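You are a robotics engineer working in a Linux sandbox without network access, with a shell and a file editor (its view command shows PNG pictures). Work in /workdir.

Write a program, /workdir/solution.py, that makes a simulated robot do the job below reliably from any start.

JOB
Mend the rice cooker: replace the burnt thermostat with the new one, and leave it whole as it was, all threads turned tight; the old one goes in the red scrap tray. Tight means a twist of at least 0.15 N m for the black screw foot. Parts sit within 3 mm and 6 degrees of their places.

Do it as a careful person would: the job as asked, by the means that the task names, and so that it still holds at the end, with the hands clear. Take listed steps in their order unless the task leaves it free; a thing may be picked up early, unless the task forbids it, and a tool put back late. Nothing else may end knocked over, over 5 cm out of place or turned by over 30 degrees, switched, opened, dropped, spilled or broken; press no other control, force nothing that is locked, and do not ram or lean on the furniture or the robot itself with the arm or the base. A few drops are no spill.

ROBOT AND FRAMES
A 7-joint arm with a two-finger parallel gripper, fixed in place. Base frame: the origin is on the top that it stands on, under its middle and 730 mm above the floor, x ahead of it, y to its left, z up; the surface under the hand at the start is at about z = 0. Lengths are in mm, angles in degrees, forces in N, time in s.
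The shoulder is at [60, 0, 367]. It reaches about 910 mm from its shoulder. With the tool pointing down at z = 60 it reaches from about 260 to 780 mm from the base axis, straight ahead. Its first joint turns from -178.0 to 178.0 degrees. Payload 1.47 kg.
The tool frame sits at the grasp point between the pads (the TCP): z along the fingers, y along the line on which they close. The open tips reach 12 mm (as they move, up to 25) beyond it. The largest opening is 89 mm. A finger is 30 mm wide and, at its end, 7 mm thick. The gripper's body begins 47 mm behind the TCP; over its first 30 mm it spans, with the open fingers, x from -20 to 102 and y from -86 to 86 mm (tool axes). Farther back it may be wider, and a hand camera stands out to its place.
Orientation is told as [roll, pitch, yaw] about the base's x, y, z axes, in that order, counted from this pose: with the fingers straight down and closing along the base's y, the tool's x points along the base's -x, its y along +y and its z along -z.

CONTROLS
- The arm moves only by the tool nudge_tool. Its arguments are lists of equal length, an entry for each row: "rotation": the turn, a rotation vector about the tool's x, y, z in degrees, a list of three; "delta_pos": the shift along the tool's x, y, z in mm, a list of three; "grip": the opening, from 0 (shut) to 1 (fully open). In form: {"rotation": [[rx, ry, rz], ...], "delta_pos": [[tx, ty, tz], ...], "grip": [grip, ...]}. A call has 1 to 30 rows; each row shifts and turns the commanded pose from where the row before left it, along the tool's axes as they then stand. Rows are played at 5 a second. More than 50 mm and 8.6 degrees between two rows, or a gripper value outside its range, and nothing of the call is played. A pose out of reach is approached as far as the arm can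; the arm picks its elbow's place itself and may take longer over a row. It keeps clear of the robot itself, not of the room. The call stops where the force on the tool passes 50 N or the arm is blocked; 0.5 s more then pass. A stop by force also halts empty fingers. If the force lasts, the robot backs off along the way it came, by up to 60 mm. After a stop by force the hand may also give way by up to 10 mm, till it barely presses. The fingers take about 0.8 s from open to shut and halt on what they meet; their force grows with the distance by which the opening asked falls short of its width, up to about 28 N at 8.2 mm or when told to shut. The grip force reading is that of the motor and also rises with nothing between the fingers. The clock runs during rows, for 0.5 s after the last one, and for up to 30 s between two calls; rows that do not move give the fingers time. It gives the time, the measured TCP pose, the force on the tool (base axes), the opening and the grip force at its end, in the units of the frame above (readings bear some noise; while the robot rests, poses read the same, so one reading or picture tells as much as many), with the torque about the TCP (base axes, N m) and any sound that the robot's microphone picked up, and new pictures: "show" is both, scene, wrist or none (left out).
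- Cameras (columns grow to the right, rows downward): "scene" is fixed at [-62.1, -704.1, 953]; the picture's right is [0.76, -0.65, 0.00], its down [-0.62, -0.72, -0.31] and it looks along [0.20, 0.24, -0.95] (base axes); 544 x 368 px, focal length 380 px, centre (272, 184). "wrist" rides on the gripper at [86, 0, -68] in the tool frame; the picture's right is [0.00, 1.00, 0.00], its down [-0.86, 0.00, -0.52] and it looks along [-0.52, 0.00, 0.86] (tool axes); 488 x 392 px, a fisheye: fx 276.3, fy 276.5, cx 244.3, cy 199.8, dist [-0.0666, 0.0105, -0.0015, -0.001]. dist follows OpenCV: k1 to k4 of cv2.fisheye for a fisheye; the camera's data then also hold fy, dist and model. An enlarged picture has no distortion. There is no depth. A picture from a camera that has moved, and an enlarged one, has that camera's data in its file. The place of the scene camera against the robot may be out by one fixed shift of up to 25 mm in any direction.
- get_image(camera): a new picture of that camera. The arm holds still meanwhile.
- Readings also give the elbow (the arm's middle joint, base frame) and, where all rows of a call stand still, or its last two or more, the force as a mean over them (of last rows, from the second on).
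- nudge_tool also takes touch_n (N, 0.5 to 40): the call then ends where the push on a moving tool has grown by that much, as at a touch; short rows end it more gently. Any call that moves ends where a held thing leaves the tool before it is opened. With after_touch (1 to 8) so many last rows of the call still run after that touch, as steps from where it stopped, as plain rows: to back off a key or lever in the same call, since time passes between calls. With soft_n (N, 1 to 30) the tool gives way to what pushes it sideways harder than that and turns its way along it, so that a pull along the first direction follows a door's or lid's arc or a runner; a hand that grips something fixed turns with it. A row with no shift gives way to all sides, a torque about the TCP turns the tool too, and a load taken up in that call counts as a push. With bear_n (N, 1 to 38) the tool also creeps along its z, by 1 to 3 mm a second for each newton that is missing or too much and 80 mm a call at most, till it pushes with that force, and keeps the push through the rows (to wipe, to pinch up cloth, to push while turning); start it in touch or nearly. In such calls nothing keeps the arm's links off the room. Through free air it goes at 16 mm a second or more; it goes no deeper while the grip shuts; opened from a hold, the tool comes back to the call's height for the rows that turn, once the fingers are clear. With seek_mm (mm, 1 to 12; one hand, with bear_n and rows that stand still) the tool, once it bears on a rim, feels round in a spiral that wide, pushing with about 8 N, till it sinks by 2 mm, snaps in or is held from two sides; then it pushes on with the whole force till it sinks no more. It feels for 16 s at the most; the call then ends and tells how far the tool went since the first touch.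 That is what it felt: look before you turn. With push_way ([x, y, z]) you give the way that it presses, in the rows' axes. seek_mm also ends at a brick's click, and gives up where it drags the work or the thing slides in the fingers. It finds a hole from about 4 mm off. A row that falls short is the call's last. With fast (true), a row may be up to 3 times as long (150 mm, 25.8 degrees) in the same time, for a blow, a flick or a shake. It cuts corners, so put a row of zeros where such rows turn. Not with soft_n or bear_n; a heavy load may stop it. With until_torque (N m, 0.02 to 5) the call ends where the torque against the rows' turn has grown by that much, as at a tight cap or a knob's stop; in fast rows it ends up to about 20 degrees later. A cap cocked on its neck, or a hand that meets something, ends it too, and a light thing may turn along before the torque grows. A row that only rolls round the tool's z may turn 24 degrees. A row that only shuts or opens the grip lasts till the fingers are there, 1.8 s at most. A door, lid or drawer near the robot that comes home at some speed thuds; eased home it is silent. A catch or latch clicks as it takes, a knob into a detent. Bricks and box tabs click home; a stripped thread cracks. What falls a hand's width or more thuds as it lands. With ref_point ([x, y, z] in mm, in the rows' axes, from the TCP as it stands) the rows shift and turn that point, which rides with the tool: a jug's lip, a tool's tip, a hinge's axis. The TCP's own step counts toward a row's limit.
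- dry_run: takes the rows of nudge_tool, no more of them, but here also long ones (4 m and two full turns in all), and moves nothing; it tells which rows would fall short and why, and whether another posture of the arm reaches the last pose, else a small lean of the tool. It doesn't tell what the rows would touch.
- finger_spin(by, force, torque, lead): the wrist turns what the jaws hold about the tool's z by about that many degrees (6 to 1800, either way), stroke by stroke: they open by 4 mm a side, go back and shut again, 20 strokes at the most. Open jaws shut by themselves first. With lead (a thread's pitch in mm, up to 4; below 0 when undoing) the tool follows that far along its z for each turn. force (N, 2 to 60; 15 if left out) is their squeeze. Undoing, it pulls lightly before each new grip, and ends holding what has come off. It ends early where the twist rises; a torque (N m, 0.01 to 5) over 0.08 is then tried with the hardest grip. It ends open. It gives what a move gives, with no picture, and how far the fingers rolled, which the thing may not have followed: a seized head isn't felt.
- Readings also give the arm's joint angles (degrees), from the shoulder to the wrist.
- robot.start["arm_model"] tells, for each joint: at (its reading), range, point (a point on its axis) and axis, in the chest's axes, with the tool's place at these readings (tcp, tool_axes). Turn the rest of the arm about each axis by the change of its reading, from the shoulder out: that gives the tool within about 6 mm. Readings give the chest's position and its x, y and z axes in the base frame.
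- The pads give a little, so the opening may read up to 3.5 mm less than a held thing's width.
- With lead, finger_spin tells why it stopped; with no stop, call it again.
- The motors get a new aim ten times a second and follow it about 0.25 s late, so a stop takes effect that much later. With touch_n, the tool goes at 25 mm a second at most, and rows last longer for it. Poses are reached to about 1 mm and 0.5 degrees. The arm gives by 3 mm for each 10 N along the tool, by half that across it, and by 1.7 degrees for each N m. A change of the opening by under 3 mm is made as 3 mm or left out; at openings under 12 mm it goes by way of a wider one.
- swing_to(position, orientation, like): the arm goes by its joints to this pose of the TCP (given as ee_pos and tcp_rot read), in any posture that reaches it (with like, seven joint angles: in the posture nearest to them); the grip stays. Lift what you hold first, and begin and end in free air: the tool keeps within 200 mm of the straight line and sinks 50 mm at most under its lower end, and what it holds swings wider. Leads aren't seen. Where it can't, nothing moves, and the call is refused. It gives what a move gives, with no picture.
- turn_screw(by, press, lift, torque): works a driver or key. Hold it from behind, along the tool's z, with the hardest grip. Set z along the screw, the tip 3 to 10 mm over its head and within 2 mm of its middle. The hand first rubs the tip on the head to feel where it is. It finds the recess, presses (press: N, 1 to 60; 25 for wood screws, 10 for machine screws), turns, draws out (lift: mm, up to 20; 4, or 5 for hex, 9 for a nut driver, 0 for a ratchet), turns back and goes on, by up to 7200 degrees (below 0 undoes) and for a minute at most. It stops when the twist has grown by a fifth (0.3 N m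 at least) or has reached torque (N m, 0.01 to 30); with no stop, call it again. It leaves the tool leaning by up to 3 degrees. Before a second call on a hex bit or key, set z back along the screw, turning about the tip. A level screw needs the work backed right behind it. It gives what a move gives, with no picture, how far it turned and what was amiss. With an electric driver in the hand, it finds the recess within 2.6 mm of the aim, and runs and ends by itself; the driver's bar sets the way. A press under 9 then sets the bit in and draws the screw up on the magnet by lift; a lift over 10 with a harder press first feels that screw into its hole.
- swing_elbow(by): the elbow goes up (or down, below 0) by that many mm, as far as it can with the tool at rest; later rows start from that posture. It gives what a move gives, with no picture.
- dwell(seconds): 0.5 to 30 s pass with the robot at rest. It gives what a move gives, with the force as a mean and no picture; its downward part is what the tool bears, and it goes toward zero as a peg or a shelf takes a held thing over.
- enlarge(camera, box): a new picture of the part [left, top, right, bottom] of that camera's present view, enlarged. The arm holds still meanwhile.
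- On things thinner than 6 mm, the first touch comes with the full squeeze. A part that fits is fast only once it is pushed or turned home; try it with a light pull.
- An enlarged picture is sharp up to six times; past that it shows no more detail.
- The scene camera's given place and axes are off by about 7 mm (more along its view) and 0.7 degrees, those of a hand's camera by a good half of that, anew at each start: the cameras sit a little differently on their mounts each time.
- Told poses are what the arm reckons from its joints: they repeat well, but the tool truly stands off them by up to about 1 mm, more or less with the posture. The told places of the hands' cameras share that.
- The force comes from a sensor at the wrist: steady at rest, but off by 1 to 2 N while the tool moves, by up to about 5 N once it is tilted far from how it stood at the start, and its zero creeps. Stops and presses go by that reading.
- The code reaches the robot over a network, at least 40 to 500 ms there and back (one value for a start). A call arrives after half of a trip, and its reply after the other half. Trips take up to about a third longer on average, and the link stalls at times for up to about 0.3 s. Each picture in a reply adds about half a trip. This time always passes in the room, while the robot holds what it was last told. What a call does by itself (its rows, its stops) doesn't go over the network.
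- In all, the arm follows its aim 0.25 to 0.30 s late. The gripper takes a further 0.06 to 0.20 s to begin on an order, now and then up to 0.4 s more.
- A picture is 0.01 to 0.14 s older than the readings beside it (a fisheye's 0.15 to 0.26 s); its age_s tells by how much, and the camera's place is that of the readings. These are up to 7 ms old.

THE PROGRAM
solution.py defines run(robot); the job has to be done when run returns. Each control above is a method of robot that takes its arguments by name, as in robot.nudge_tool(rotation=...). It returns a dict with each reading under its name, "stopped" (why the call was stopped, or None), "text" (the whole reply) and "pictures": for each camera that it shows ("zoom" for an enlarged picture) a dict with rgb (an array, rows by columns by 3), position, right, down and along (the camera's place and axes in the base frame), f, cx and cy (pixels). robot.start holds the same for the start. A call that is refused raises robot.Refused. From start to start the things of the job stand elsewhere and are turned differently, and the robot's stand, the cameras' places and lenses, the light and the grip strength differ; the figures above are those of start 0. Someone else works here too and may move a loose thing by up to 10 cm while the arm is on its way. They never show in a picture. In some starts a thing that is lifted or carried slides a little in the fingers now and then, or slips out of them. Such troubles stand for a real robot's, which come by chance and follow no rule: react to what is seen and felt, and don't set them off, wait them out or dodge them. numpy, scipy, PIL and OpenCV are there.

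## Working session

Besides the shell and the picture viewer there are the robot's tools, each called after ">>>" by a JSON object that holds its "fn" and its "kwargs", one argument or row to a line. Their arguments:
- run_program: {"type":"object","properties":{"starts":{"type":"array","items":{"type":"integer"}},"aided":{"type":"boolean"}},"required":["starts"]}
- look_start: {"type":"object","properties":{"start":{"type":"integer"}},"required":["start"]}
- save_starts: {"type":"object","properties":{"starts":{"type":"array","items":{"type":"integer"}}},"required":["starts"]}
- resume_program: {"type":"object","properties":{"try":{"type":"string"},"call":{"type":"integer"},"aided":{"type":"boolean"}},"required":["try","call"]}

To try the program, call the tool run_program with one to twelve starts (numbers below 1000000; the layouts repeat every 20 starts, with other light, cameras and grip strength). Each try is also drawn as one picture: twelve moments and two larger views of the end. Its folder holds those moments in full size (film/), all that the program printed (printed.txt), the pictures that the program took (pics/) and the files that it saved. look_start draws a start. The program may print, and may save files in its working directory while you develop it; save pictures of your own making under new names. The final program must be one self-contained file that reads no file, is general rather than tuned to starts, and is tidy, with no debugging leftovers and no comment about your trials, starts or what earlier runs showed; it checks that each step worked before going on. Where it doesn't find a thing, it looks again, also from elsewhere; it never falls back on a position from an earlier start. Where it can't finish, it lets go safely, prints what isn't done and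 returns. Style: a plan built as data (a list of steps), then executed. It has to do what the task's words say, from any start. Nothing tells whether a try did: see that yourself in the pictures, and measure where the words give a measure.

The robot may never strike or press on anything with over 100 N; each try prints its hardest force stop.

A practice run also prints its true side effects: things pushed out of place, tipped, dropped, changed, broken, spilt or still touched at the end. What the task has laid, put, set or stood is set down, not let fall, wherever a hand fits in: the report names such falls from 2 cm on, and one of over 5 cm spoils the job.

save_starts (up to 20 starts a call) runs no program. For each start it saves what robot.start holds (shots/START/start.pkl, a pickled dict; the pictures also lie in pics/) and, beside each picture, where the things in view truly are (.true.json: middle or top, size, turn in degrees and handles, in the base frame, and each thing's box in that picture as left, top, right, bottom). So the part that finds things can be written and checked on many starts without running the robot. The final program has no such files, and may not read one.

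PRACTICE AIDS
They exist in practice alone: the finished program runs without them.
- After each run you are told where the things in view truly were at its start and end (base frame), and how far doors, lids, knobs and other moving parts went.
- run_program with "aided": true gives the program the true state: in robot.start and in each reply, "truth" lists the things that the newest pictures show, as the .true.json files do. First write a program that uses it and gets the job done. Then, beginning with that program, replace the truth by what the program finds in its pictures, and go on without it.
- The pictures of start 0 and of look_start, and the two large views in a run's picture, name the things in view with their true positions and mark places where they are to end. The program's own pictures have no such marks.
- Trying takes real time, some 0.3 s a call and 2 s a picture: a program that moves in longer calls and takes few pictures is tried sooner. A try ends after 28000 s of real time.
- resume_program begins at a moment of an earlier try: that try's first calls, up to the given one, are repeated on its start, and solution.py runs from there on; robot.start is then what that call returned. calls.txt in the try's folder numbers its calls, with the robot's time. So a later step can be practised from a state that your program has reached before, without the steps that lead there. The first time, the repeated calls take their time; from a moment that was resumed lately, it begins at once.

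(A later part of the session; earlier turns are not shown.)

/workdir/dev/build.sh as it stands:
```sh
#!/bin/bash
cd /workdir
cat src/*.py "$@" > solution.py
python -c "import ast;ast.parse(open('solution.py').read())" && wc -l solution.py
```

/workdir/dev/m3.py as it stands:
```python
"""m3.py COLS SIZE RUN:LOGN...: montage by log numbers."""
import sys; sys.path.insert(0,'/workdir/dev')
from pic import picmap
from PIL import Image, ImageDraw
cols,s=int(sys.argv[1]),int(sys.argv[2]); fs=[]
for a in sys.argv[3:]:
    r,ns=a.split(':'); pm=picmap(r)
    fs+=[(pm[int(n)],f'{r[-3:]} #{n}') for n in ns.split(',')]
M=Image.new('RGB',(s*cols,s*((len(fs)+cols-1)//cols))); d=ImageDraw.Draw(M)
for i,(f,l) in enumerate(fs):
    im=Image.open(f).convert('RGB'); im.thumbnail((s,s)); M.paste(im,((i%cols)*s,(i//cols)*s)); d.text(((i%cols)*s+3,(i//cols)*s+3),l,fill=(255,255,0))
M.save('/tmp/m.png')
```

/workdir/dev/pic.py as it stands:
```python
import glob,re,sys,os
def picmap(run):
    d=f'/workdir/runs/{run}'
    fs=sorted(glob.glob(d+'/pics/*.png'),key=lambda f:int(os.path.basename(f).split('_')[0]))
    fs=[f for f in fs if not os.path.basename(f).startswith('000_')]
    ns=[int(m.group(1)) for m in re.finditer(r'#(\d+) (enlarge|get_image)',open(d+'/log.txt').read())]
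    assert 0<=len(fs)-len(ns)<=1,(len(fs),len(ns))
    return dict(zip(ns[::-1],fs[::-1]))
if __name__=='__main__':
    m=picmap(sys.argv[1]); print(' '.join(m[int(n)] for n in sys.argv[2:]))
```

```bash
cd /workdir; grep -E 'SEE sight(_fallen)? bridge|!!|drag|> retrieve' runs/057_start310/log.txt | cut -c1-170; grep -A9 ' > drag' runs/057_start310/log.txt | cut -c1-200;  python dev/m3.py 4 330 057_start310:$(grep sight_fallen runs/057_start310/log.txt | grep -o '#[0-9]*' | tr -d '#' | tail -8 | paste -sd,)
```

```text
 > retrieve ['bridge']
  SEE sight_fallen bridge #11 share 0.31 red 0.05 NO [405.95 191.35 72.00] yaw 106.3 lean 0.0 
  SEE sight bridge #15 share 0.32 red 0.08 NO [365.69 202.93 0.00] yaw -85.6 lean 0.0 
  SEE sight bridge-side #16 share 0.61 red -0.00 NO [243.91 168.68 0.00] yaw 90.4 lean 0.0 
  SEE sight bridge-side #20 share 0.52 red 1.65 NO [703.01 194.42 0.00] yaw -138.1 lean 0.0 TRUE [461.0, 113.0, 7.0] z0 0.0 yaw 0.0 tilt 20
  SEE sight bridge #21 share 0.28 red 0.07 NO [376.23 35.82 0.00] yaw 63.2 lean 0.0 TRUE [461.0, 113.0, 7.0] z0 0.0 yaw 0.0 tilt 20
  SEE sight bridge-side #22 share 0.48 red 0.00 NO [384.21 191.65 0.00] yaw -89.7 lean 0.0 TRUE [461.0, 113.0, 7.0] z0 0.0 yaw 0.0 tilt 20
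  SEE sight bridge #26 share 0.29 red 0.03 NO [387.26 261.84 0.00] yaw 75.8 lean 0.0 TRUE [461.0, 113.0, 7.0] z0 0.0 yaw 0.0 tilt 20
  SEE sight bridge-side #28 share 0.46 red 1.62 NO [710.58 203.95 0.00] yaw -138.1 lean 0.0 TRUE [461.0, 113.0, 7.0] z0 0.0 yaw 0.0 tilt 20
  SEE sight bridge #31 share 0.33 red 0.03 NO [382.54 254.89 0.00] yaw 85.3 lean 0.0 TRUE [461.0, 113.0, 7.0] z0 0.0 yaw 0.0 tilt 20
  SEE sight bridge-side #32 share 0.32 red 0.02 NO [388.57 267.22 0.00] yaw 79.4 lean 0.0 TRUE [461.0, 113.0, 7.0] z0 0.0 yaw 0.0 tilt 20
  SEE sight bridge-side #33 share 0.41 red 0.02 NO [384.02 226.77 0.00] yaw -83.2 lean 0.0 TRUE [461.0, 113.0, 7.0] z0 0.0 yaw 0.0 tilt 20
  SEE sight bridge #36 share 0.30 red 0.08 NO [365.17 202.95 0.00] yaw -85.0 lean 0.0 
  SEE sight bridge-side #37 share 0.59 red -0.01 NO [243.70 183.72 0.00] yaw 90.4 lean 0.0 
  SEE sight bridge-side #41 share 0.53 red 1.67 NO [705.90 197.00 0.00] yaw -138.2 lean 0.0 TRUE [461.0, 113.0, 7.0] z0 0.0 yaw 0.0 tilt 20
  SEE sight bridge-side #42 share 0.37 red 0.09 NO [369.88 20.41 0.00] yaw -95.3 lean 0.0 TRUE [461.0, 113.0, 7.0] z0 0.0 yaw 0.0 tilt 20
  SEE sight bridge-side #43 share 0.52 red -0.00 NO [384.77 173.58 0.00] yaw -91.2 lean 0.0 TRUE [461.0, 113.0, 7.0] z0 0.0 yaw 0.0 tilt 20
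  SEE sight bridge-side #46 share 0.52 red 0.89 NO [721.45 204.55 0.00] yaw -138.2 lean 0.0 
  SEE sight bridge-side #48 share 0.47 red 0.03 NO [387.75 235.59 0.00] yaw 107.0 lean 0.0 TRUE [461.0, 113.0, 7.0] z0 0.0 yaw 0.0 tilt 20
  SEE sight bridge-inv #51 share 0.42 red 0.02 NO [381.17 275.18 0.00] yaw -89.8 lean 0.0 
  SEE sight bridge-side #52 share 0.74 red 0.11 NO [419.52 527.99 0.00] yaw -89.4 lean 0.0 
  SEE sight bridge-side #53 share 0.73 red 0.12 NO [420.40 465.78 0.00] yaw -89.4 lean 0.0 
  SEE sight bridge-side #56 share 0.60 red -0.01 NO [244.41 179.44 0.00] yaw 90.3 lean 0.0 TRUE [461.0, 113.0, 7.0] z0 0.0 yaw 0.0 tilt 20
  SEE sight bridge #57 share 0.65 red 0.47 ok [459.91 113.81 0.00] yaw 0.1 lean 0.0 TRUE [461.0, 113.0, 7.0] z0 0.0 yaw 0.0 tilt 20
  SEE sight bridge #59 share 0.73 red -0.02 ok [461.60 113.47 0.00] yaw -0.0 lean 0.0 TRUE [461.0, 113.0, 7.0] z0 0.0 yaw 0.0 tilt 20
!! clip_on bridge: the hand can't get at it
!! clip_on bridge: the hand can't get at it
 > retrieve ['bridge']
  SEE sight_fallen bridge-inv #92 share 0.51 red 0.16 NO [449.01 113.60 0.00] yaw 0.0 lean 0.0 TRUE [461.0, 113.0, 7.0] z0 0.0 yaw 0.0 tilt 20
  SEE sight_fallen bridge-inv #97 share 0.38 red 0.06 NO [449.81 113.49 0.00] yaw 179.9 lean 0.0 TRUE [461.0, 113.0, 7.0] z0 0.0 yaw 0.0 tilt 20
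!! clip_on bridge: the hand can't get at it
 > retrieve ['bridge']
  SEE sight_fallen bridge #109 share 0.33 red -0.04 NO [448.23 114.03 6.00] yaw -0.8 lean 0.0 TRUE [461.0, 113.0, 7.0] z0 0.0 yaw 0.0 tilt 20
  SEE sight_fallen bridge #114 share 0.29 red 0.27 NO [447.96 114.02 6.00] yaw -1.0 lean 0.0 TRUE [461.0, 113.0, 7.0] z0 0.0 yaw 0.0 tilt 20
!! clip_on bridge: the hand can't get at it
 > retrieve ['bridge']
  SEE sight_fallen bridge #126 share 0.57 red 0.23 NO [459.99 113.45 7.05] yaw 178.2 lean 19.6 TRUE [461.0, 113.0, 7.0] z0 0.0 yaw 0.0 tilt 20
  SEE sight_fallen bridge #131 share 0.51 red 0.23 NO [447.46 114.36 2.27] yaw 179.7 lean 15.9 TRUE [461.0, 113.0, 7.0] z0 0.0 yaw 0.0 tilt 20
!! clip_on bridge: the hand can't get at it
 > retrieve ['bridge']
  SEE sight_fallen bridge #143 share 0.40 red 0.01 NO [448.82 113.13 0.00] yaw 0.2 lean 0.0 TRUE [461.0, 113.0, 7.0] z0 0.0 yaw 0.0 tilt 20
  SEE sight_fallen bridge-lean0 #148 share 0.66 red 0.14 ok [454.20 110.46 -1.60] yaw -0.0 lean 17.6 TRUE [461.0, 113.0, 7.0] z0 0.0 yaw 0.0 tilt 20
 > drag ['bridge']
!! clip_on bridge: it lay where the fingers can't get round it
 > retrieve ['bridge']
  SEE sight_fallen bridge #156 share 0.50 red -0.00 NO [461.29 111.50 6.00] yaw 0.0 lean 0.0 TRUE [461.0, 113.0, 7.0] z0 0.0 yaw 0.0 tilt 20
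  SEE sight_fallen bridge-lean0 #161 share 0.54 red 0.19 NO [461.37 110.17 6.08] yaw 0.1 lean 8.1 TRUE [461.0, 113.0, 7.0] z0 0.0 yaw 0.0 tilt 20
!! clip_on bridge: the hand can't get at it
!! False
 > drag ['bridge']
!! clip_on bridge: it lay where the fingers can't get round it
 > recover []
   #149 nudge n1 t1186 p[454.8 109.7 220.2] r[0.0 -0.1 120.9] F[1.2 0.5 -0.2] Tz0.0 w88.8 g0.0 j3 -12 j7 75   
   #150 nudge n1 t1187 p[454.8 109.7 220.2] r[0.0 -0.1 120.9] F[1.0 0.4 -0.2] Tz0.0 w88.8 g0.0 j3 -12 j7 75   
   #151 nudge n1 t1188 p[454.9 109.6 221.2] r[0.0 -0.1 120.9] F[1.2 0.5 -0.2] Tz-0.01 w88.8 g0.0 j3 -12 j7 75   
 > make_room ['bridge']
 > retrieve ['bridge']
   #152 nudge n1 t1189 p[454.8 109.6 221.0] r[0.0 -0.1 120.9] F[1.2 0.5 -0.2] Tz0.0 w88.8 g0.1 j3 -12 j7 75   
   #153 nudge n6 t1192 p[454.7 110.5 219.9] r[0.0 -0.2 145.9] F[1.2 0.5 -0.2] Tz-0.01 w88.8 g0.0 j3 -13 j7 50   
```

View /tmp/m.png

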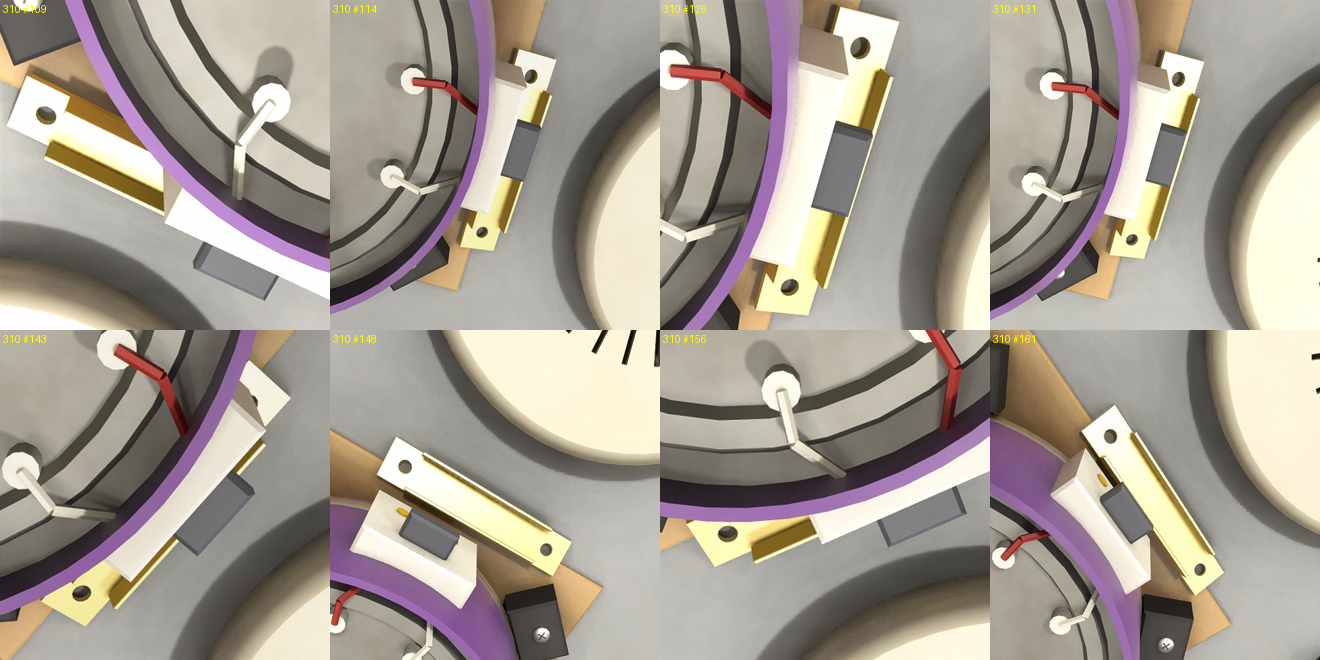

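```bash
cd /workdir; cp -r src /tmp/src_v11; dev/build.sh dev/debug.py dev/stress.py
```

```text
2095 solution.py
```

>>> {"fn": "run_program", "kwargs": {
  "starts": [316,317,318,319,321,322,325,329],
  "aided": true
}}

```text
start 316: the program ran to its end; ended at 646 s after 398 calls; force stops 0; side effects: none; picture: runs/058_start316/film.png
truly, at the start (base frame, mm): new thermostat middle [113.0, -548.0, 14.0], turned 82.0 degrees; cream base shell middle [217.0, -280.0, 107.0], turned -90.0 degrees; metal bridge middle [217.0, -280.0, 103.0], turned -90.0 degrees; black screw foot middle [277.0, -280.0, 121.0], turned -90.0 degrees; black screw foot middle [187.0, -332.0, 121.0], turned -90.0 degrees; black screw foot middle [187.0, -228.0, 121.0], turned -90.0 degrees; scrap tray top [232.0, -457.0, 4.0], turned -176.0 degrees; large yellow transformer middle [363.0, -2.0, 27.0], turned 90.0 degrees; rice cooker leaflet middle [524.0, -413.0, 133.0], turned -89.0 degrees; black round capacitor middle [309.0, -2.0, 22.0], turned -90.0 degrees; finned heat sink middle [365.0, 66.0, 28.0], turned -90.0 degrees; yellow block capacitor middle [309.0, 66.0, 22.0], turned 0.0 degrees; green round capacitor middle [201.0, -2.0, 25.0], turned 90.0 degrees; large brown capacitor middle [255.0, 66.0, 32.0], turned 0.0 degrees
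truly, at the end (base frame, mm): new thermostat middle [217.0, -280.0, 78.0], turned 90.0 degrees; coil spring middle [110.0, -383.0, 6.0], turned -51.0 degrees; cream base shell middle [-6.0, -308.0, 19.0], turned -140.0 degrees; metal bridge middle [76.0, -391.0, 5.0], turned -113.0 degrees; black screw foot middle [347.0, -438.0, 10.0], turned -141.0 degrees; black screw foot middle [338.0, -531.0, 10.0], turned 39.0 degrees; black screw foot middle [218.0, -562.0, 10.0], turned 51.0 degrees; burnt thermostat middle [233.0, -457.0, 18.0], turned -85.0 degrees; scrap tray top [232.0, -457.0, 4.0], turned -176.0 degrees; red scrap tray middle [232.0, -457.0, 13.0], turned -176.0 degrees; green round capacitor middle [201.0, -2.0, 25.0], turned 90.0 degrees; short white header middle [147.0, -2.0, 18.0], turned -90.0 degrees; black round capacitor middle [309.0, -2.0, 22.0], turned -90.0 degrees; large yellow transformer middle [363.0, -2.0, 27.0], turned 90.0 degrees; rice cooker leaflet middle [524.0, -413.0, 133.0], turned -89.0 degrees; large brown capacitor middle [255.0, 66.0, 32.0], turned 0.0 degrees
take_off bridge: LET GO at 138 from the middle, z 180
take_off spring: LET GO at 178 from the middle, z 180
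put_in spring: the hand can't get at it
put_in spring: the hand can't get at it
put_in spring: the hand can't get at it
put_in spring: the hand can't get at it
put_in spring: the hand can't get at it
put_in spring: the hand can't get at it
put_in spring: the hand can't get at it
FAILED put_in spring
cpu 70

start 317: the program ran to its end; ended at 1965 s after 1100 calls; force stops 0; side effects: cooker burnt was dropped, not set down; picture: runs/058_start317/film.png
truly, at the start (base frame, mm): new thermostat middle [62.0, -666.0, 14.0], turned 174.0 degrees; cream base shell middle [267.0, -380.0, 107.0], turned -90.0 degrees; black screw foot middle [327.0, -380.0, 121.0], turned -90.0 degrees; black screw foot middle [237.0, -432.0, 121.0], turned -90.0 degrees; black screw foot middle [237.0, -328.0, 121.0], turned -90.0 degrees; scrap tray top [355.0, -536.0, 4.0], turned 36.0 degrees; short white header middle [197.0, -102.0, 18.0], turned -90.0 degrees; green round capacitor middle [251.0, -102.0, 25.0], turned 90.0 degrees; black round capacitor middle [197.0, -34.0, 22.0], turned 0.0 degrees
truly, at the end (base frame, mm): cream base shell middle [267.0, -379.0, 107.0], turned -90.0 degrees; black screw foot middle [327.0, -380.0, 122.0], turned -38.0 degrees; black screw foot middle [387.0, -230.0, 10.0], turned 34.0 degrees; black screw foot middle [68.0, -561.0, 10.0], turned 69.0 degrees; burnt thermostat middle [346.0, -568.0, 18.0], turned 32.0 degrees; scrap tray top [358.0, -550.0, 4.0], turned 41.0 degrees; rice cooker leaflet middle [566.0, -479.0, 133.0], turned -86.0 degrees; red scrap tray middle [358.0, -550.0, 13.0], turned 41.0 degrees; black round capacitor middle [359.0, -102.0, 22.0], turned -90.0 degrees; green round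 capacitor middle [251.0, -102.0, 25.0], turned 90.0 degrees; large yellow transformer middle [413.0, -102.0, 27.0], turned 90.0 degrees; short white header middle [197.0, -102.0, 18.0], turned -90.0 degrees
take_off spring: LET GO at 201 from the middle, z 102
scrap burnt thermostat: LET GO at 178 from the middle, z 180
put_in new thermostat: LET GO at 352 from the middle, z 146
put_in spring: the hand can't get at it
put_in spring: the hand can't get at it
put_in spring: the hand can't get at it
put_in spring: LET GO at 210 from the middle, z 66
put_in spring: the fingers met something on the way down
put_in spring: the fingers met something on the way down
take_off spring: LET GO at 101 from the middle, z 180
put_in spring: the hand can't get at it
put_in spring: the hand can't get at it
put_in spring: LET GO at 232 from the middle, z 179
clip_on bridge: it slipped out of the fingers
clip_on bridge: LET GO at 234 from the middle, z 180
put_in shell: LET GO at 237 from the middle, z 162
cpu 302

start 318: the program ran to its end; ended at 1792 s after 1035 calls; force stops 0; side effects: none; picture: runs/058_start318/film.png
truly, at the start (base frame, mm): new thermostat middle [64.0, -416.0, 14.0], turned -151.0 degrees; cream base shell middle [267.0, -230.0, 107.0], turned -90.0 degrees; black screw foot middle [327.0, -230.0, 121.0], turned -90.0 degrees; black screw foot middle [237.0, -282.0, 121.0], turned -90.0 degrees; black screw foot middle [237.0, -178.0, 121.0], turned -90.0 degrees; scrap tray top [238.0, -541.0, 4.0], turned -20.0 degrees; rice cooker leaflet middle [530.0, -401.0, 133.0], turned -102.0 degrees
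truly, at the end (base frame, mm): new thermostat middle [267.0, -230.0, 78.0], turned -160.0 degrees; cream base shell middle [268.0, -230.0, 107.0], turned -90.0 degrees; black screw foot middle [327.0, -230.0, 122.0], turned 168.0 degrees; black screw foot middle [137.0, -471.0, 10.0], turned -27.0 degrees; black screw foot middle [428.0, -100.0, 10.0], turned 60.0 degrees; burnt thermostat middle [238.0, -540.0, 18.0], turned -109.0 degrees; scrap tray top [238.0, -541.0, 4.0], turned -20.0 degrees; rice cooker leaflet middle [530.0, -401.0, 133.0], turned -102.0 degrees; black round capacitor middle [359.0, 48.0, 22.0], turned -90.0 degrees; green round capacitor middle [251.0, 48.0, 25.0], turned 90.0 degrees; large yellow transformer middle [413.0, 48.0, 27.0], turned 90.0 degrees; short white header middle [197.0, 48.0, 18.0], turned -90.0 degrees; large brown capacitor middle [305.0, 116.0, 32.0], turned 0.0 degrees; yellow block capacitor middle [359.0, 116.0, 22.0], turned 0.0 degrees; finned heat sink middle [415.0, 116.0, 28.0], turned -90.0 degrees; small teal transformer middle [251.0, 116.0, 22.0], turned -90.0 degrees
take_off spring: LET GO at 157 from the middle, z 180
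put_in new thermostat: LET GO at 274 from the middle, z 108
put_in spring: LET GO at 196 from the middle, z 182
put_in spring: it doesn't sit in its place
clip_on bridge: LET GO at 1 from the middle, z 180
clip_on bridge: the fingers didn't close on it
clip_on bridge: it slipped out of the fingers
take_off bridge: LET GO at 168 from the middle, z 180
take_off spring: LET GO at 1 from the middle, z 180
put_in shell: LET GO at 2 from the middle, z 158
screw_on foot 1: LET GO at 200 from the middle, z 180
cpu 439

start 319: the program ran to its end; ended at 1937 s after 1124 calls; force stops 0; side effects: none; picture: runs/058_start319/film.png
truly, at the start (base frame, mm): new thermostat middle [657.0, -505.0, 14.0], turned -131.0 degrees; cream base shell middle [493.0, -186.0, 107.0], turned -45.0 degrees; black screw foot middle [535.0, -143.0, 121.0], turned -45.0 degrees; black screw foot middle [508.0, -244.0, 121.0], turned -45.0 degrees; black screw foot middle [435.0, -170.0, 121.0], turned -45.0 degrees; scrap tray top [509.0, -380.0, 4.0], turned 127.0 degrees; red scrap tray middle [509.0, -380.0, 13.0], turned 127.0 degrees
truly, at the end (base frame, mm): new thermostat middle [493.0, -186.0, 78.0], turned 135.0 degrees; cream base shell middle [494.0, -186.0, 107.0], turned -45.0 degrees; black screw foot middle [535.0, -143.0, 122.0], turned -165.0 degrees; black screw foot middle [603.0, -345.0, 10.0], turned 112.0 degrees; black screw foot middle [414.0, -427.0, 10.0], turned 74.0 degrees; burnt thermostat middle [509.0, -376.0, 24.0], turned -55.0 degrees; scrap tray top [508.0, -378.0, 4.0], turned 125.0 degrees; rice cooker leaflet middle [839.0, -150.0, 133.0], turned -56.0 degrees; red scrap tray middle [508.0, -378.0, 13.0], turned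 125.0 degrees; black round capacitor middle [361.0, 76.0, 22.0], turned -45.0 degrees; green round capacitor middle [285.0, -1.0, 25.0], turned 135.0 degrees; large yellow transformer middle [399.0, 114.0, 27.0], turned 135.0 degrees; short white header middle [247.0, -39.0, 18.0], turned -45.0 degrees
take_off spring: LET GO at 55 from the middle, z 181
scrap burnt thermostat: LET GO at 147 from the middle, z 190
put_in new thermostat: LET GO at 207 from the middle, z 184
put_in spring: the hand can't get at it
put_in spring: the hand can't get at it
clip_on bridge: LET GO at 1 from the middle, z 180
clip_on bridge: it is nowhere to be seen
take_off bridge: LET GO at 173 from the middle, z 181
clip_on bridge: the hand can't get at it
clip_on bridge: the hand can't get at it
clip_on bridge: the fingers didn't close on it
clip_on bridge: it slipped out of the fingers
cpu 598

start 321: the program ran to its end; ended at 2203 s after 1091 calls; force stops 0; side effects: cooker burnt on the floor; cooker burnt was dropped, not set down; picture: runs/058_start321/film.png
truly, at the start (base frame, mm): new thermostat middle [719.0, 57.0, 14.0], turned -44.0 degrees; cream base shell middle [480.0, 217.0, 107.0], turned 0.0 degrees; black screw foot middle [480.0, 277.0, 121.0], turned 0.0 degrees; black screw foot middle [532.0, 187.0, 121.0], turned 0.0 degrees; black screw foot middle [428.0, 187.0, 121.0], turned 0.0 degrees; scrap tray top [824.0, 143.0, 4.0], turned 174.0 degrees
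truly, at the end (base frame, mm): new thermostat middle [717.0, 57.0, 14.0], turned -45.0 degrees; coil spring middle [600.0, -11.0, 6.0], turned -176.0 degrees; cream base shell middle [449.0, -2.0, 19.0], turned -50.0 degrees; metal bridge middle [670.0, 148.0, 5.0], turned -41.0 degrees; black screw foot middle [361.0, 377.0, 10.0], turned 172.0 degrees; black screw foot middle [330.0, 86.0, 10.0], turned 159.0 degrees; black screw foot middle [601.0, 59.0, 10.0], turned 95.0 degrees; scrap tray top [828.0, 142.0, 4.0], turned 175.0 degrees; short white header middle [202.0, 147.0, 18.0], turned 0.0 degrees; green round capacitor middle [202.0, 201.0, 25.0], turned 180.0 degrees; black round capacitor middle [134.0, 147.0, 22.0], turned 90.0 degrees; black round capacitor middle [202.0, 309.0, 22.0], turned 0.0 degrees; small teal transformer middle [134.0, 201.0, 22.0], turned 0.0 degrees
take_off spring: LET GO at 111 from the middle, z 180
scrap burnt thermostat: LET GO at 242 from the middle, z 189
scrap burnt thermostat: it is nowhere to be seen
scrap burnt thermostat: it is nowhere to be seen
scrap burnt thermostat: it is nowhere to be seen
scrap burnt thermostat: it is nowhere to be seen
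scrap burnt thermostat: it is nowhere to be seen
scrap burnt thermostat: it is nowhere to be seen
FAILED scrap burnt thermostat
cpu 1894

start 322: the program ran to its end; ended at 2500 s after 1235 calls; force stops 1, the hardest at 138 N; side effects: none; picture: runs/058_start322/film.png
truly, at the start (base frame, mm): new thermostat middle [411.0, -354.0, 14.0], turned -77.0 degrees; cream base shell middle [267.0, -230.0, 107.0], turned -90.0 degrees; metal bridge middle [267.0, -230.0, 103.0], turned -90.0 degrees; black screw foot middle [327.0, -230.0, 121.0], turned -90.0 degrees; black screw foot middle [237.0, -282.0, 121.0], turned -90.0 degrees; black screw foot middle [237.0, -178.0, 121.0], turned -90.0 degrees; scrap tray top [231.0, -591.0, 4.0], turned -8.0 degrees; rice cooker leaflet middle [572.0, -369.0, 133.0], turned -92.0 degrees; large yellow transformer middle [413.0, 48.0, 27.0], turned 90.0 degrees; black round capacitor middle [359.0, 48.0, 22.0], turned -90.0 degrees; green round capacitor middle [251.0, 48.0, 25.0], turned 90.0 degrees; finned heat sink middle [415.0, 116.0, 28.0], turned -90.0 degrees
truly, at the end (base frame, mm): new thermostat middle [267.0, -230.0, 78.0], turned -95.0 degrees; coil spring middle [268.0, -229.0, 92.0], turned -99.0 degrees; cream base shell middle [268.0, -441.0, 19.0], turned -101.0 degrees; metal bridge middle [-63.0, -105.0, 5.0], turned -49.0 degrees; black screw foot middle [417.0, -91.0, 10.0], turned -45.0 degrees; black screw foot middle [66.0, -410.0, 10.0], turned -41.0 degrees; black screw foot middle [138.0, -390.0, 10.0], turned 33.0 degrees; burnt thermostat middle [88.0, -321.0, 14.0], turned 66.0 degrees; scrap tray top [235.0, -624.0, 4.0], turned -20.0 degrees;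 rice cooker leaflet middle [572.0, -369.0, 133.0], turned -92.0 degrees; red scrap tray middle [235.0, -624.0, 13.0], turned -20.0 degrees
take_off bridge: LET GO at 168 from the middle, z 181
take_off bridge: it is nowhere to be seen
take_off spring: LET GO at 202 from the middle, z 63
scrap burnt thermostat: LET GO at 310 from the middle, z 189
put_in new thermostat: LET GO at 1 from the middle, z 127
put_in spring: LET GO at 201 from the middle, z 143
clip_on bridge: the hand can't get at it
clip_on bridge: the hand can't get at it
clip_on bridge: it lay where the fingers can't get round it
clip_on bridge: it lay where the fingers can't get round it
clip_on bridge: the arm didn't get there (stopped in row 4: the force on the tool passed its limit at 138 N (the readings are from after the stop); the commanded pose is now the measured one)
clip_on bridge: the fingers didn't close on it
clip_on bridge: it lay where the fingers can't get round it
FAILED clip_on bridge
cpu 1308

start 325: the program ran to its end; ended at 1645 s after 980 calls; force stops 1, the hardest at 50 N; side effects: none; picture: runs/058_start325/film.png
truly, at the start (base frame, mm): new thermostat middle [191.0, -554.0, 14.0], turned 142.0 degrees; cream base shell middle [217.0, -280.0, 107.0], turned -90.0 degrees; metal bridge middle [217.0, -280.0, 103.0], turned -90.0 degrees; black screw foot middle [277.0, -280.0, 121.0], turned -90.0 degrees; black screw foot middle [187.0, -332.0, 121.0], turned -90.0 degrees; black screw foot middle [187.0, -228.0, 121.0], turned -90.0 degrees; scrap tray top [80.0, -435.0, 4.0], turned 59.0 degrees; rice cooker leaflet middle [452.0, -485.0, 133.0], turned -92.0 degrees; large yellow transformer middle [363.0, -2.0, 27.0], turned 90.0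 degrees; black round capacitor middle [309.0, -2.0, 22.0], turned -90.0 degrees; green round capacitor middle [201.0, -2.0, 25.0], turned 90.0 degrees; finned heat sink middle [365.0, 66.0, 28.0], turned -90.0 degrees; yellow block capacitor middle [309.0, 66.0, 22.0], turned 0.0 degrees; large brown capacitor middle [255.0, 66.0, 32.0], turned 0.0 degrees; short white header middle [147.0, -2.0, 18.0], turned -90.0 degrees; small teal transformer middle [201.0, 66.0, 22.0], turned -90.0 degrees
truly, at the end (base frame, mm): cream base shell middle [217.0, -280.0, 107.0], turned -90.0 degrees; metal bridge middle [217.0, -280.0, 103.0], turned 90.0 degrees; black screw foot middle [277.0, -280.0, 122.0], turned -155.0 degrees; black screw foot middle [107.0, -560.0, 10.0], turned -36.0 degrees; black screw foot middle [-43.0, -430.0, 10.0], turned 68.0 degrees; burnt thermostat middle [82.0, -437.0, 24.0], turned -122.0 degrees; scrap tray top [79.0, -435.0, 4.0], turned 58.0 degrees; rice cooker leaflet middle [452.0, -485.0, 133.0], turned -92.0 degrees; black round capacitor middle [309.0, -2.0, 22.0], turned -90.0 degrees; green round capacitor middle [201.0, -2.0, 25.0], turned 90.0 degrees; large yellow transformer middle [363.0, -2.0, 27.0], turned 90.0 degrees; red scrap tray middle [79.0, -435.0, 13.0], turned 58.0 degrees; large brown capacitor middle [255.0, 66.0, 32.0], turned 0.0 degrees; yellow block capacitor middle [309.0, 66.0, 22.0], turned 0.0 degrees
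take_off spring: LET GO at 0 from the middle, z 180
take_off spring: it lay where the fingers can't get round it
take_off spring: it lay where the fingers can't get round it
scrap burnt thermostat: LET GO at 109 from the middle, z 190
clip_on bridge: LET GO at 67 from the middle, z 180
take_off bridge: LET GO at 200 from the middle, z 100
clip_on bridge: LET GO at 80 from the middle, z 180
screw_on foot 1: LET GO at 139 from the middle, z 180
cpu 230

start 329: the program ran to its end; ended at 1401 s after 783 calls; force stops 0; side effects: none; picture: runs/058_start329/film.png
truly, at the start (base frame, mm): new thermostat middle [112.0, -662.0, 14.0], turned 66.0 degrees; cream base shell middle [267.0, -330.0, 107.0], turned -90.0 degrees; black screw foot middle [327.0, -330.0, 121.0], turned -90.0 degrees; black screw foot middle [237.0, -382.0, 121.0], turned -90.0 degrees; black screw foot middle [237.0, -278.0, 121.0], turned -90.0 degrees; scrap tray top [166.0, -512.0, 4.0], turned -42.0 degrees; red scrap tray middle [166.0, -512.0, 13.0], turned -42.0 degrees
truly, at the end (base frame, mm): 
take_off spring: LET GO at 300 from the middle, z 180
scrap burnt thermostat: LET GO at 106 from the middle, z 190
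scrap burnt thermostat: it lay where the fingers can't get round it
put_in new thermostat: LET GO at 366 from the middle, z 146
clip_on bridge: LET GO at 68 from the middle, z 179
clip_on bridge: the hand can't get at it
clip_on bridge: it lay where the fingers can't get round it
clip_on bridge: the hand can't get at it
clip_on bridge: it lay where the fingers can't get round it
clip_on bridge: it lay where the fingers can't get round it
clip_on bridge: the hand can't get at it
FAILED clip_on bridge
cpu 529
```

```bash
cd /workdir; grep -B22 -A3 'passed its limit' runs/058_start322/log.txt | grep -v alts | cut -c1-230; echo; grep -B9 -A2 'passed its limit' runs/058_start325/log.txt | cut -c1-230; echo;  grep -v '^   #' runs/058_start322/log.txt | awk '/LET GO at 168/{f=1} f' | grep -E ' ok |!!|CRAMPED|> (pick|make|scrap|drag)|SPOT' | cut -c1-180
```

```text
   #1066 nudge n25 t2087 p[442.9 -424.9 331.3] r[-0.3 0.1 -138.1] F[0.4 0.8 -0.1] Tz0.0 w88.4 g0.0 j3 -6 j7 -91   
   #1067 get_image 
   #1068 enlarge [143, 289, 227, 373]
  SEE sight bridge #1068 share 0.35 red -0.01 NO [-96.06 -700.63 0.00] yaw -89.5 lean 0.0 TRUE [-63.0, -105.0, 5.0] z0 0.0 yaw -49.0 tilt 180
   #1069 enlarge [184, 232, 268, 316]
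  SEE sight bridge #1069 share 0.37 red 1.97 NO [179.48 -623.62 0.00] yaw -111.4 lean 0.0 TRUE [-63.0, -105.0, 5.0] z0 0.0 yaw -49.0 tilt 180
   #1070 enlarge [214, 233, 298, 317]
  SEE sight bridge-side #1070 share 0.49 red 1.40 NO [222.50 -668.86 0.00] yaw 160.4 lean 0.0 TRUE [-63.0, -105.0, 5.0] z0 0.0 yaw -49.0 tilt 180
 > retrieve ['bridge']
   #1071 nudge n1 t2094 p[442.9 -424.9 331.3] r[-0.3 0.1 -138.1] F[0.4 0.9 -0.1] Tz0.01 w88.4 g0.0 j3 -6 j7 -91   
   #1072 nudge n15 t2098 p[298.0 -334.9 219.8] r[-0.2 -0.2 125.4] F[0.3 0.8 -0.2] Tz0.01 w88.4 g0.0 j3 -16 j7 0   
   #1073 enlarge [123, 14, 358, 249]
   #1074 nudge n15 t2102 p[298.7 -334.8 219.9] r[0.2 -0.1 25.3] F[0.5 0.6 -0.3] Tz0.01 w88.4 g0.0 j3 -15 j7 100   
   #1075 enlarge [121, 15, 355, 249]
  SEE sight_fallen bridge-side #1075 share 0.62 red 0.55 ok [216.94 -319.47 1.25] yaw -179.2 lean 9.3 TRUE [-63.0, -105.0, 5.0] z0 0.0 yaw -49.0 tilt 180
 > drag ['bridge']
   #1076 nudge n1 t2134 p[298.6 -334.7 219.8] r[0.2 -0.1 25.4] F[0.5 0.6 -0.3] Tz0.01 w0.0 g21.3 j3 -15 j7 100   
   #1077 nudge n5 t2135 p[213.9 -326.8 179.5] r[-0.2 -15.3 60.2] F[0.2 0.8 0.0] Tz-0.02 w0.0 g21.1 j3 -25 j7 37   
   #1078 nudge n5 t2137 p[214.5 -326.0 92.0] r[0.3 -15.8 60.3] F[0.3 0.4 1.6] Tz-0.01 w0.0 g21.4 j3 -18 j7 25  stopped in row 4: the force on the tool passed its limit at  
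!! clip_on bridge: the arm didn't get there (stopped in row 4: the force on the tool passed its limit at 138 N (the readings are from after the stop); the commanded pose is now the measured one)
 > recover []
   #1079 nudge n1 t2137 p[214.5 -325.9 92.0] r[0.3 -15.8 60.3] F[0.4 0.3 1.2] Tz-0.01 w0.0 g21.3 j3 -18 j7 25   
   #1080 nudge n1 t2139 p[214.9 -326.3 92.4] r[0.3 -15.9 60.3] F[0.6 0.5 2.0] Tz0.01 w10.0 g0.1 j3 -18 j7 25   

 > drag ['spring']
   #326 nudge n1 t561 p[217.4 -279.7 219.5] r[0.0 0.2 -166.0] F[0.1 0.1 0.3] Tz0.0 w0.0 g22.6 j3 -0 j7 -75   
   #327 nudge n3 t562 p[143.7 -262.3 179.5] r[0.1 0.2 179.8] F[0.3 0.2 0.5] Tz0.0 w0.0 g23.3 j3 -5 j7 -70   
   #328 nudge n3 t564 p[143.7 -262.7 145.7] r[0.1 0.0 179.9] F[0.2 -0.2 -0.0] Tz0.01 w0.0 g22.7 j3 -6 j7 -70   
   #329 nudge n22 t568 p[144.2 -263.6 119.4] r[0.1 0.0 179.9] F[0.0 0.2 0.8] Tz0.0 w0.0 g22.1 j3 -6 j7 -71 {'touch_n': 3.0} stopped in row 20: the force on the tool changed by as much  
   #330 nudge n5 t570 p[144.1 -263.7 119.4] r[0.1 0.0 179.9] F[0.2 0.3 0.8] Tz0.0 w0.0 g21.8 j3 -6 j7 -71 {'touch_n': 3.0} stopped in row 2: the force on the tool changed by as much a 
   #331 nudge n30 t576 p[165.1 -283.8 106.8] r[0.1 0.0 180.0] F[0.2 0.2 0.4] Tz0.0 w0.0 g22.7 j3 -5 j7 -70 {'bear_n': 4, 'touch_n': 10}  
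!! take_off spring: it lay where the fingers can't get round it
 > recover []
   #332 nudge n1 t578 p[164.8 -284.0 96.4] r[0.0 0.0 179.9] F[-0.1 0.3 0.5] Tz0.0 w0.0 g22.5 j3 -5 j7 -70  stopped in row 1: the force on the tool passed its limit at  
   #333 nudge n1 t579 p[165.2 -283.2 96.9] r[-0.1 0.0 180.0] F[0.3 1.2 2.2] Tz0.01 w9.6 g0.1 j3 -5 j7 -70   
   #334 nudge n3 t580 p[164.3 -283.1 180.3] r[0.2 0.1 179.9] F[0.1 0.0 0.1] Tz-0.01 w9.9 g0.1 j3 -6 j7 -68   

!! take_off bridge: LET GO at 168 from the middle, z 181
!! take_off bridge: it is nowhere to be seen
  SEE sight bridge-side #399 share 0.63 red 1.41 ok [232.78 -636.52 0.00] yaw 172.3 lean 0.0 TRUE [-63.0, -105.0, 5.0] z0 0.0 yaw -49.0 tilt 180
  SEE sight bridge-side #401 share 0.64 red 1.54 ok [224.88 -631.26 0.00] yaw 172.2 lean 0.0 TRUE [-63.0, -105.0, 5.0] z0 0.0 yaw -49.0 tilt 180
  SEE in_cooker spring #406 share 0.93 red 0.27 ok [266.93 -230.41 86.88] yaw 90.6 lean 1.0 TRUE [267.0, -230.0, 92.0] z0 86.0 yaw -90.0 tilt 0
 > pick ['spring']
  SPOT spring [87.1 -320.3]
!! take_off spring: LET GO at 202 from the middle, z 63
  SEE sight spring #443 share 0.64 red -0.01 ok [86.21 -320.52 0.00] yaw 50.0 lean 0.0 TRUE [86.0, -319.0, 6.0] z0 0.0 yaw -130.0 tilt 0
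  SEE sight spring #445 share 0.76 red -0.01 ok [86.30 -320.58 0.00] yaw 50.0 lean 0.0 TRUE [86.0, -319.0, 6.0] z0 0.0 yaw -130.0 tilt 0
 > scrap ['burnt thermostat']
  SEE in_cooker burnt #448 share 0.81 red 0.41 ok [267.47 -230.47 64.32] yaw 90.3 lean 0.4 TRUE [267.0, -230.0, 78.0] z0 64.0 yaw -90.0 tilt 0
 > pick ['burnt thermostat']
!! scrap burnt thermostat: LET GO at 310 from the middle, z 189
 > scrap ['burnt thermostat']
  SEE sight tray #462 share 0.44 red 1.09 ok [231.33 -607.05 0.00] yaw -109.8 lean 0.0 TRUE [235.0, -624.0, 4.0] z0 0 yaw -20.0 tilt None
  SEE sight_fallen new-inv #576 share 0.79 red 0.53 ok [224.59 -408.62 23.50] yaw -3.4 lean 0.0 TRUE [225.0, -408.0, 37.0] z0 23.0 yaw 170.0 tilt 180
  CRAMPED [224.6 -408.6 57.5] face -3 tilt 0 width 39.8 clear 25.1
  SPOT new-inv [7.6 -330.3]
  SEE sight new-inv #596 share 0.83 red 0.49 ok [7.75 -330.62 0.00] yaw -49.9 lean 0.0 TRUE [7.0, -331.0, 14.0] z0 0.0 yaw 124.0 tilt 180
 > pick ['burnt thermostat']
  SEE sight tray #603 share 0.50 red 1.24 ok [235.64 -622.76 0.00] yaw 161.9 lean 0.0 TRUE [235.0, -624.0, 4.0] z0 0 yaw -20.0 tilt None
  SEE sight tray #614 share 0.60 red 1.36 ok [236.45 -623.87 0.00] yaw 160.3 lean 0.0 TRUE [235.0, -624.0, 4.0] z0 0 yaw -20.0 tilt None
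  SEE sight new-inv #615 share 0.79 red 0.69 ok [234.56 -624.35 4.00] yaw 160.3 lean 0.0 TRUE [233.0, -624.0, 18.0] z0 4.0 yaw 75.0 tilt 180
  SEE sight new #622 share 0.92 red 0.01 ok [412.57 -353.74 0.00] yaw 13.7 lean 0.0 TRUE [411.0, -354.0, 14.0] z0 0.0 yaw -77.0 tilt 0
 > pick ['new thermostat']
!! put_in new thermostat: LET GO at 1 from the middle, z 127
  SEE in_cooker new #639 share 0.90 red 0.01 ok [267.77 -230.59 64.20] yaw 174.7 lean 0.4 TRUE [267.0, -230.0, 78.0] z0 64.0 yaw -96.0 tilt 0
  SEE sight spring #646 share 0.91 red -0.02 ok [87.03 -319.55 0.00] yaw 50.0 lean 0.0 TRUE [86.0, -319.0, 6.0] z0 0.0 yaw -130.0 tilt 0
 > pick ['spring']
!! put_in spring: LET GO at 201 from the middle, z 143
  SEE sight spring #678 share 0.70 red -0.02 ok [84.90 -318.77 0.00] yaw 50.0 lean 0.0 TRUE [85.0, -320.0, 6.0] z0 0.0 yaw -140.0 tilt 0
  SEE sight spring #680 share 0.79 red -0.02 ok [84.72 -318.58 0.00] yaw 50.0 lean 0.0 TRUE [85.0, -320.0, 6.0] z0 0.0 yaw -140.0 tilt 0
  SEE sight spring #684 share 0.89 red -0.01 ok [86.12 -320.43 0.00] yaw 50.0 lean 0.0 TRUE [85.0, -320.0, 6.0] z0 0.0 yaw -140.0 tilt 0
 > pick ['spring']
  SEE in_cooker spring #703 share 0.85 red 0.89 ok [268.14 -229.20 85.49] yaw 90.6 lean 1.1 TRUE [268.0, -229.0, 92.0] z0 86.0 yaw -99.0 tilt 0
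!! clip_on bridge: the hand can't get at it
  SEE in_cooker spring #709 share 0.85 red 0.92 ok [268.25 -229.65 86.60] yaw 90.6 lean 1.1 TRUE [268.0, -229.0, 92.0] z0 86.0 yaw -99.0 tilt 0
!! clip_on bridge: the hand can't get at it
 > make_room ['bridge']
  SEE sight new-inv #716 share 0.81 red 0.74 ok [233.58 -623.94 4.00] yaw 160.3 lean 0.0 TRUE [233.0, -624.0, 18.0] z0 4.0 yaw 75.0 tilt 180
 > pick ['burnt thermostat']
  SPOT new-inv [87.6 -320.1]
  SEE in_cooker spring #735 share 0.85 red 0.87 ok [267.50 -230.18 87.32] yaw 90.6 lean 1.1 TRUE [268.0, -229.0, 92.0] z0 86.0 yaw -99.0 tilt 0
  SEE sight_fallen bridge-lean1 #849 share 0.65 red 0.59 ok [271.41 -331.41 12.37] yaw -179.6 lean 7.7 TRUE [-63.0, -105.0, 5.0] z0 0.0 yaw -49.0 tilt 180
 > drag ['bridge']
!! clip_on bridge: it lay where the fingers can't get round it
  SEE sight_fallen bridge-lean1 #967 share 0.62 red 0.61 ok [298.59 -336.06 19.76] yaw -179.4 lean 6.5 TRUE [-63.0, -105.0, 5.0] z0 0.0 yaw -49.0 tilt 180
 > drag ['bridge']
!! clip_on bridge: it lay where the fingers can't get round it
  SEE sight bridge-side #1045 share 0.65 red 1.35 ok [224.62 -673.92 0.00] yaw 160.0 lean 0.0 TRUE [-63.0, -105.0, 5.0] z0 0.0 yaw -49.0 tilt 180
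  SEE sight_fallen bridge-side #1075 share 0.62 red 0.55 ok [216.94 -319.47 1.25] yaw -179.2 lean 9.3 TRUE [-63.0, -105.0, 5.0] z0 0.0 yaw -49.0 tilt 180
 > drag ['bridge']
!! clip_on bridge: the arm didn't get there (stopped in row 4: the force on the tool passed its limit at 138 N (the readings are from after the stop); the commanded pose is now the
 > make_room ['bridge']
  SEE sight shell #1085 share 0.83 red 0.19 ok [268.25 -436.98 0.00] yaw -20.2 lean 0.0 TRUE [267.0, -437.0, 19.0] z0 0.0 yaw -111.0 tilt 0
 > pick ['shell']
  SPOT shell [267.8 -440.5]
  SEE sight_fallen bridge-side #1106 share 0.68 red 0.46 ok [211.93 -319.58 9.45] yaw -179.0 lean 11.1 TRUE [-63.0, -105.0, 5.0] z0 0.0 yaw -49.0 tilt 180
  CRAMPED [164.9 -320.4 51.6] face 1 tilt 36 width 9.0 clear 1.0
!! clip_on bridge: the fingers didn't close on it
  SEE sight_fallen bridge-lean1 #1227 share 0.69 red 0.51 ok [245.55 -330.60 14.88] yaw -179.2 lean 1.2 TRUE [-63.0, -105.0, 5.0] z0 0.0 yaw -49.0 tilt 180
 > drag ['bridge']
!! clip_on bridge: it lay where the fingers can't get round it
!! FAILED clip_on bridge
!! cpu 1308
```

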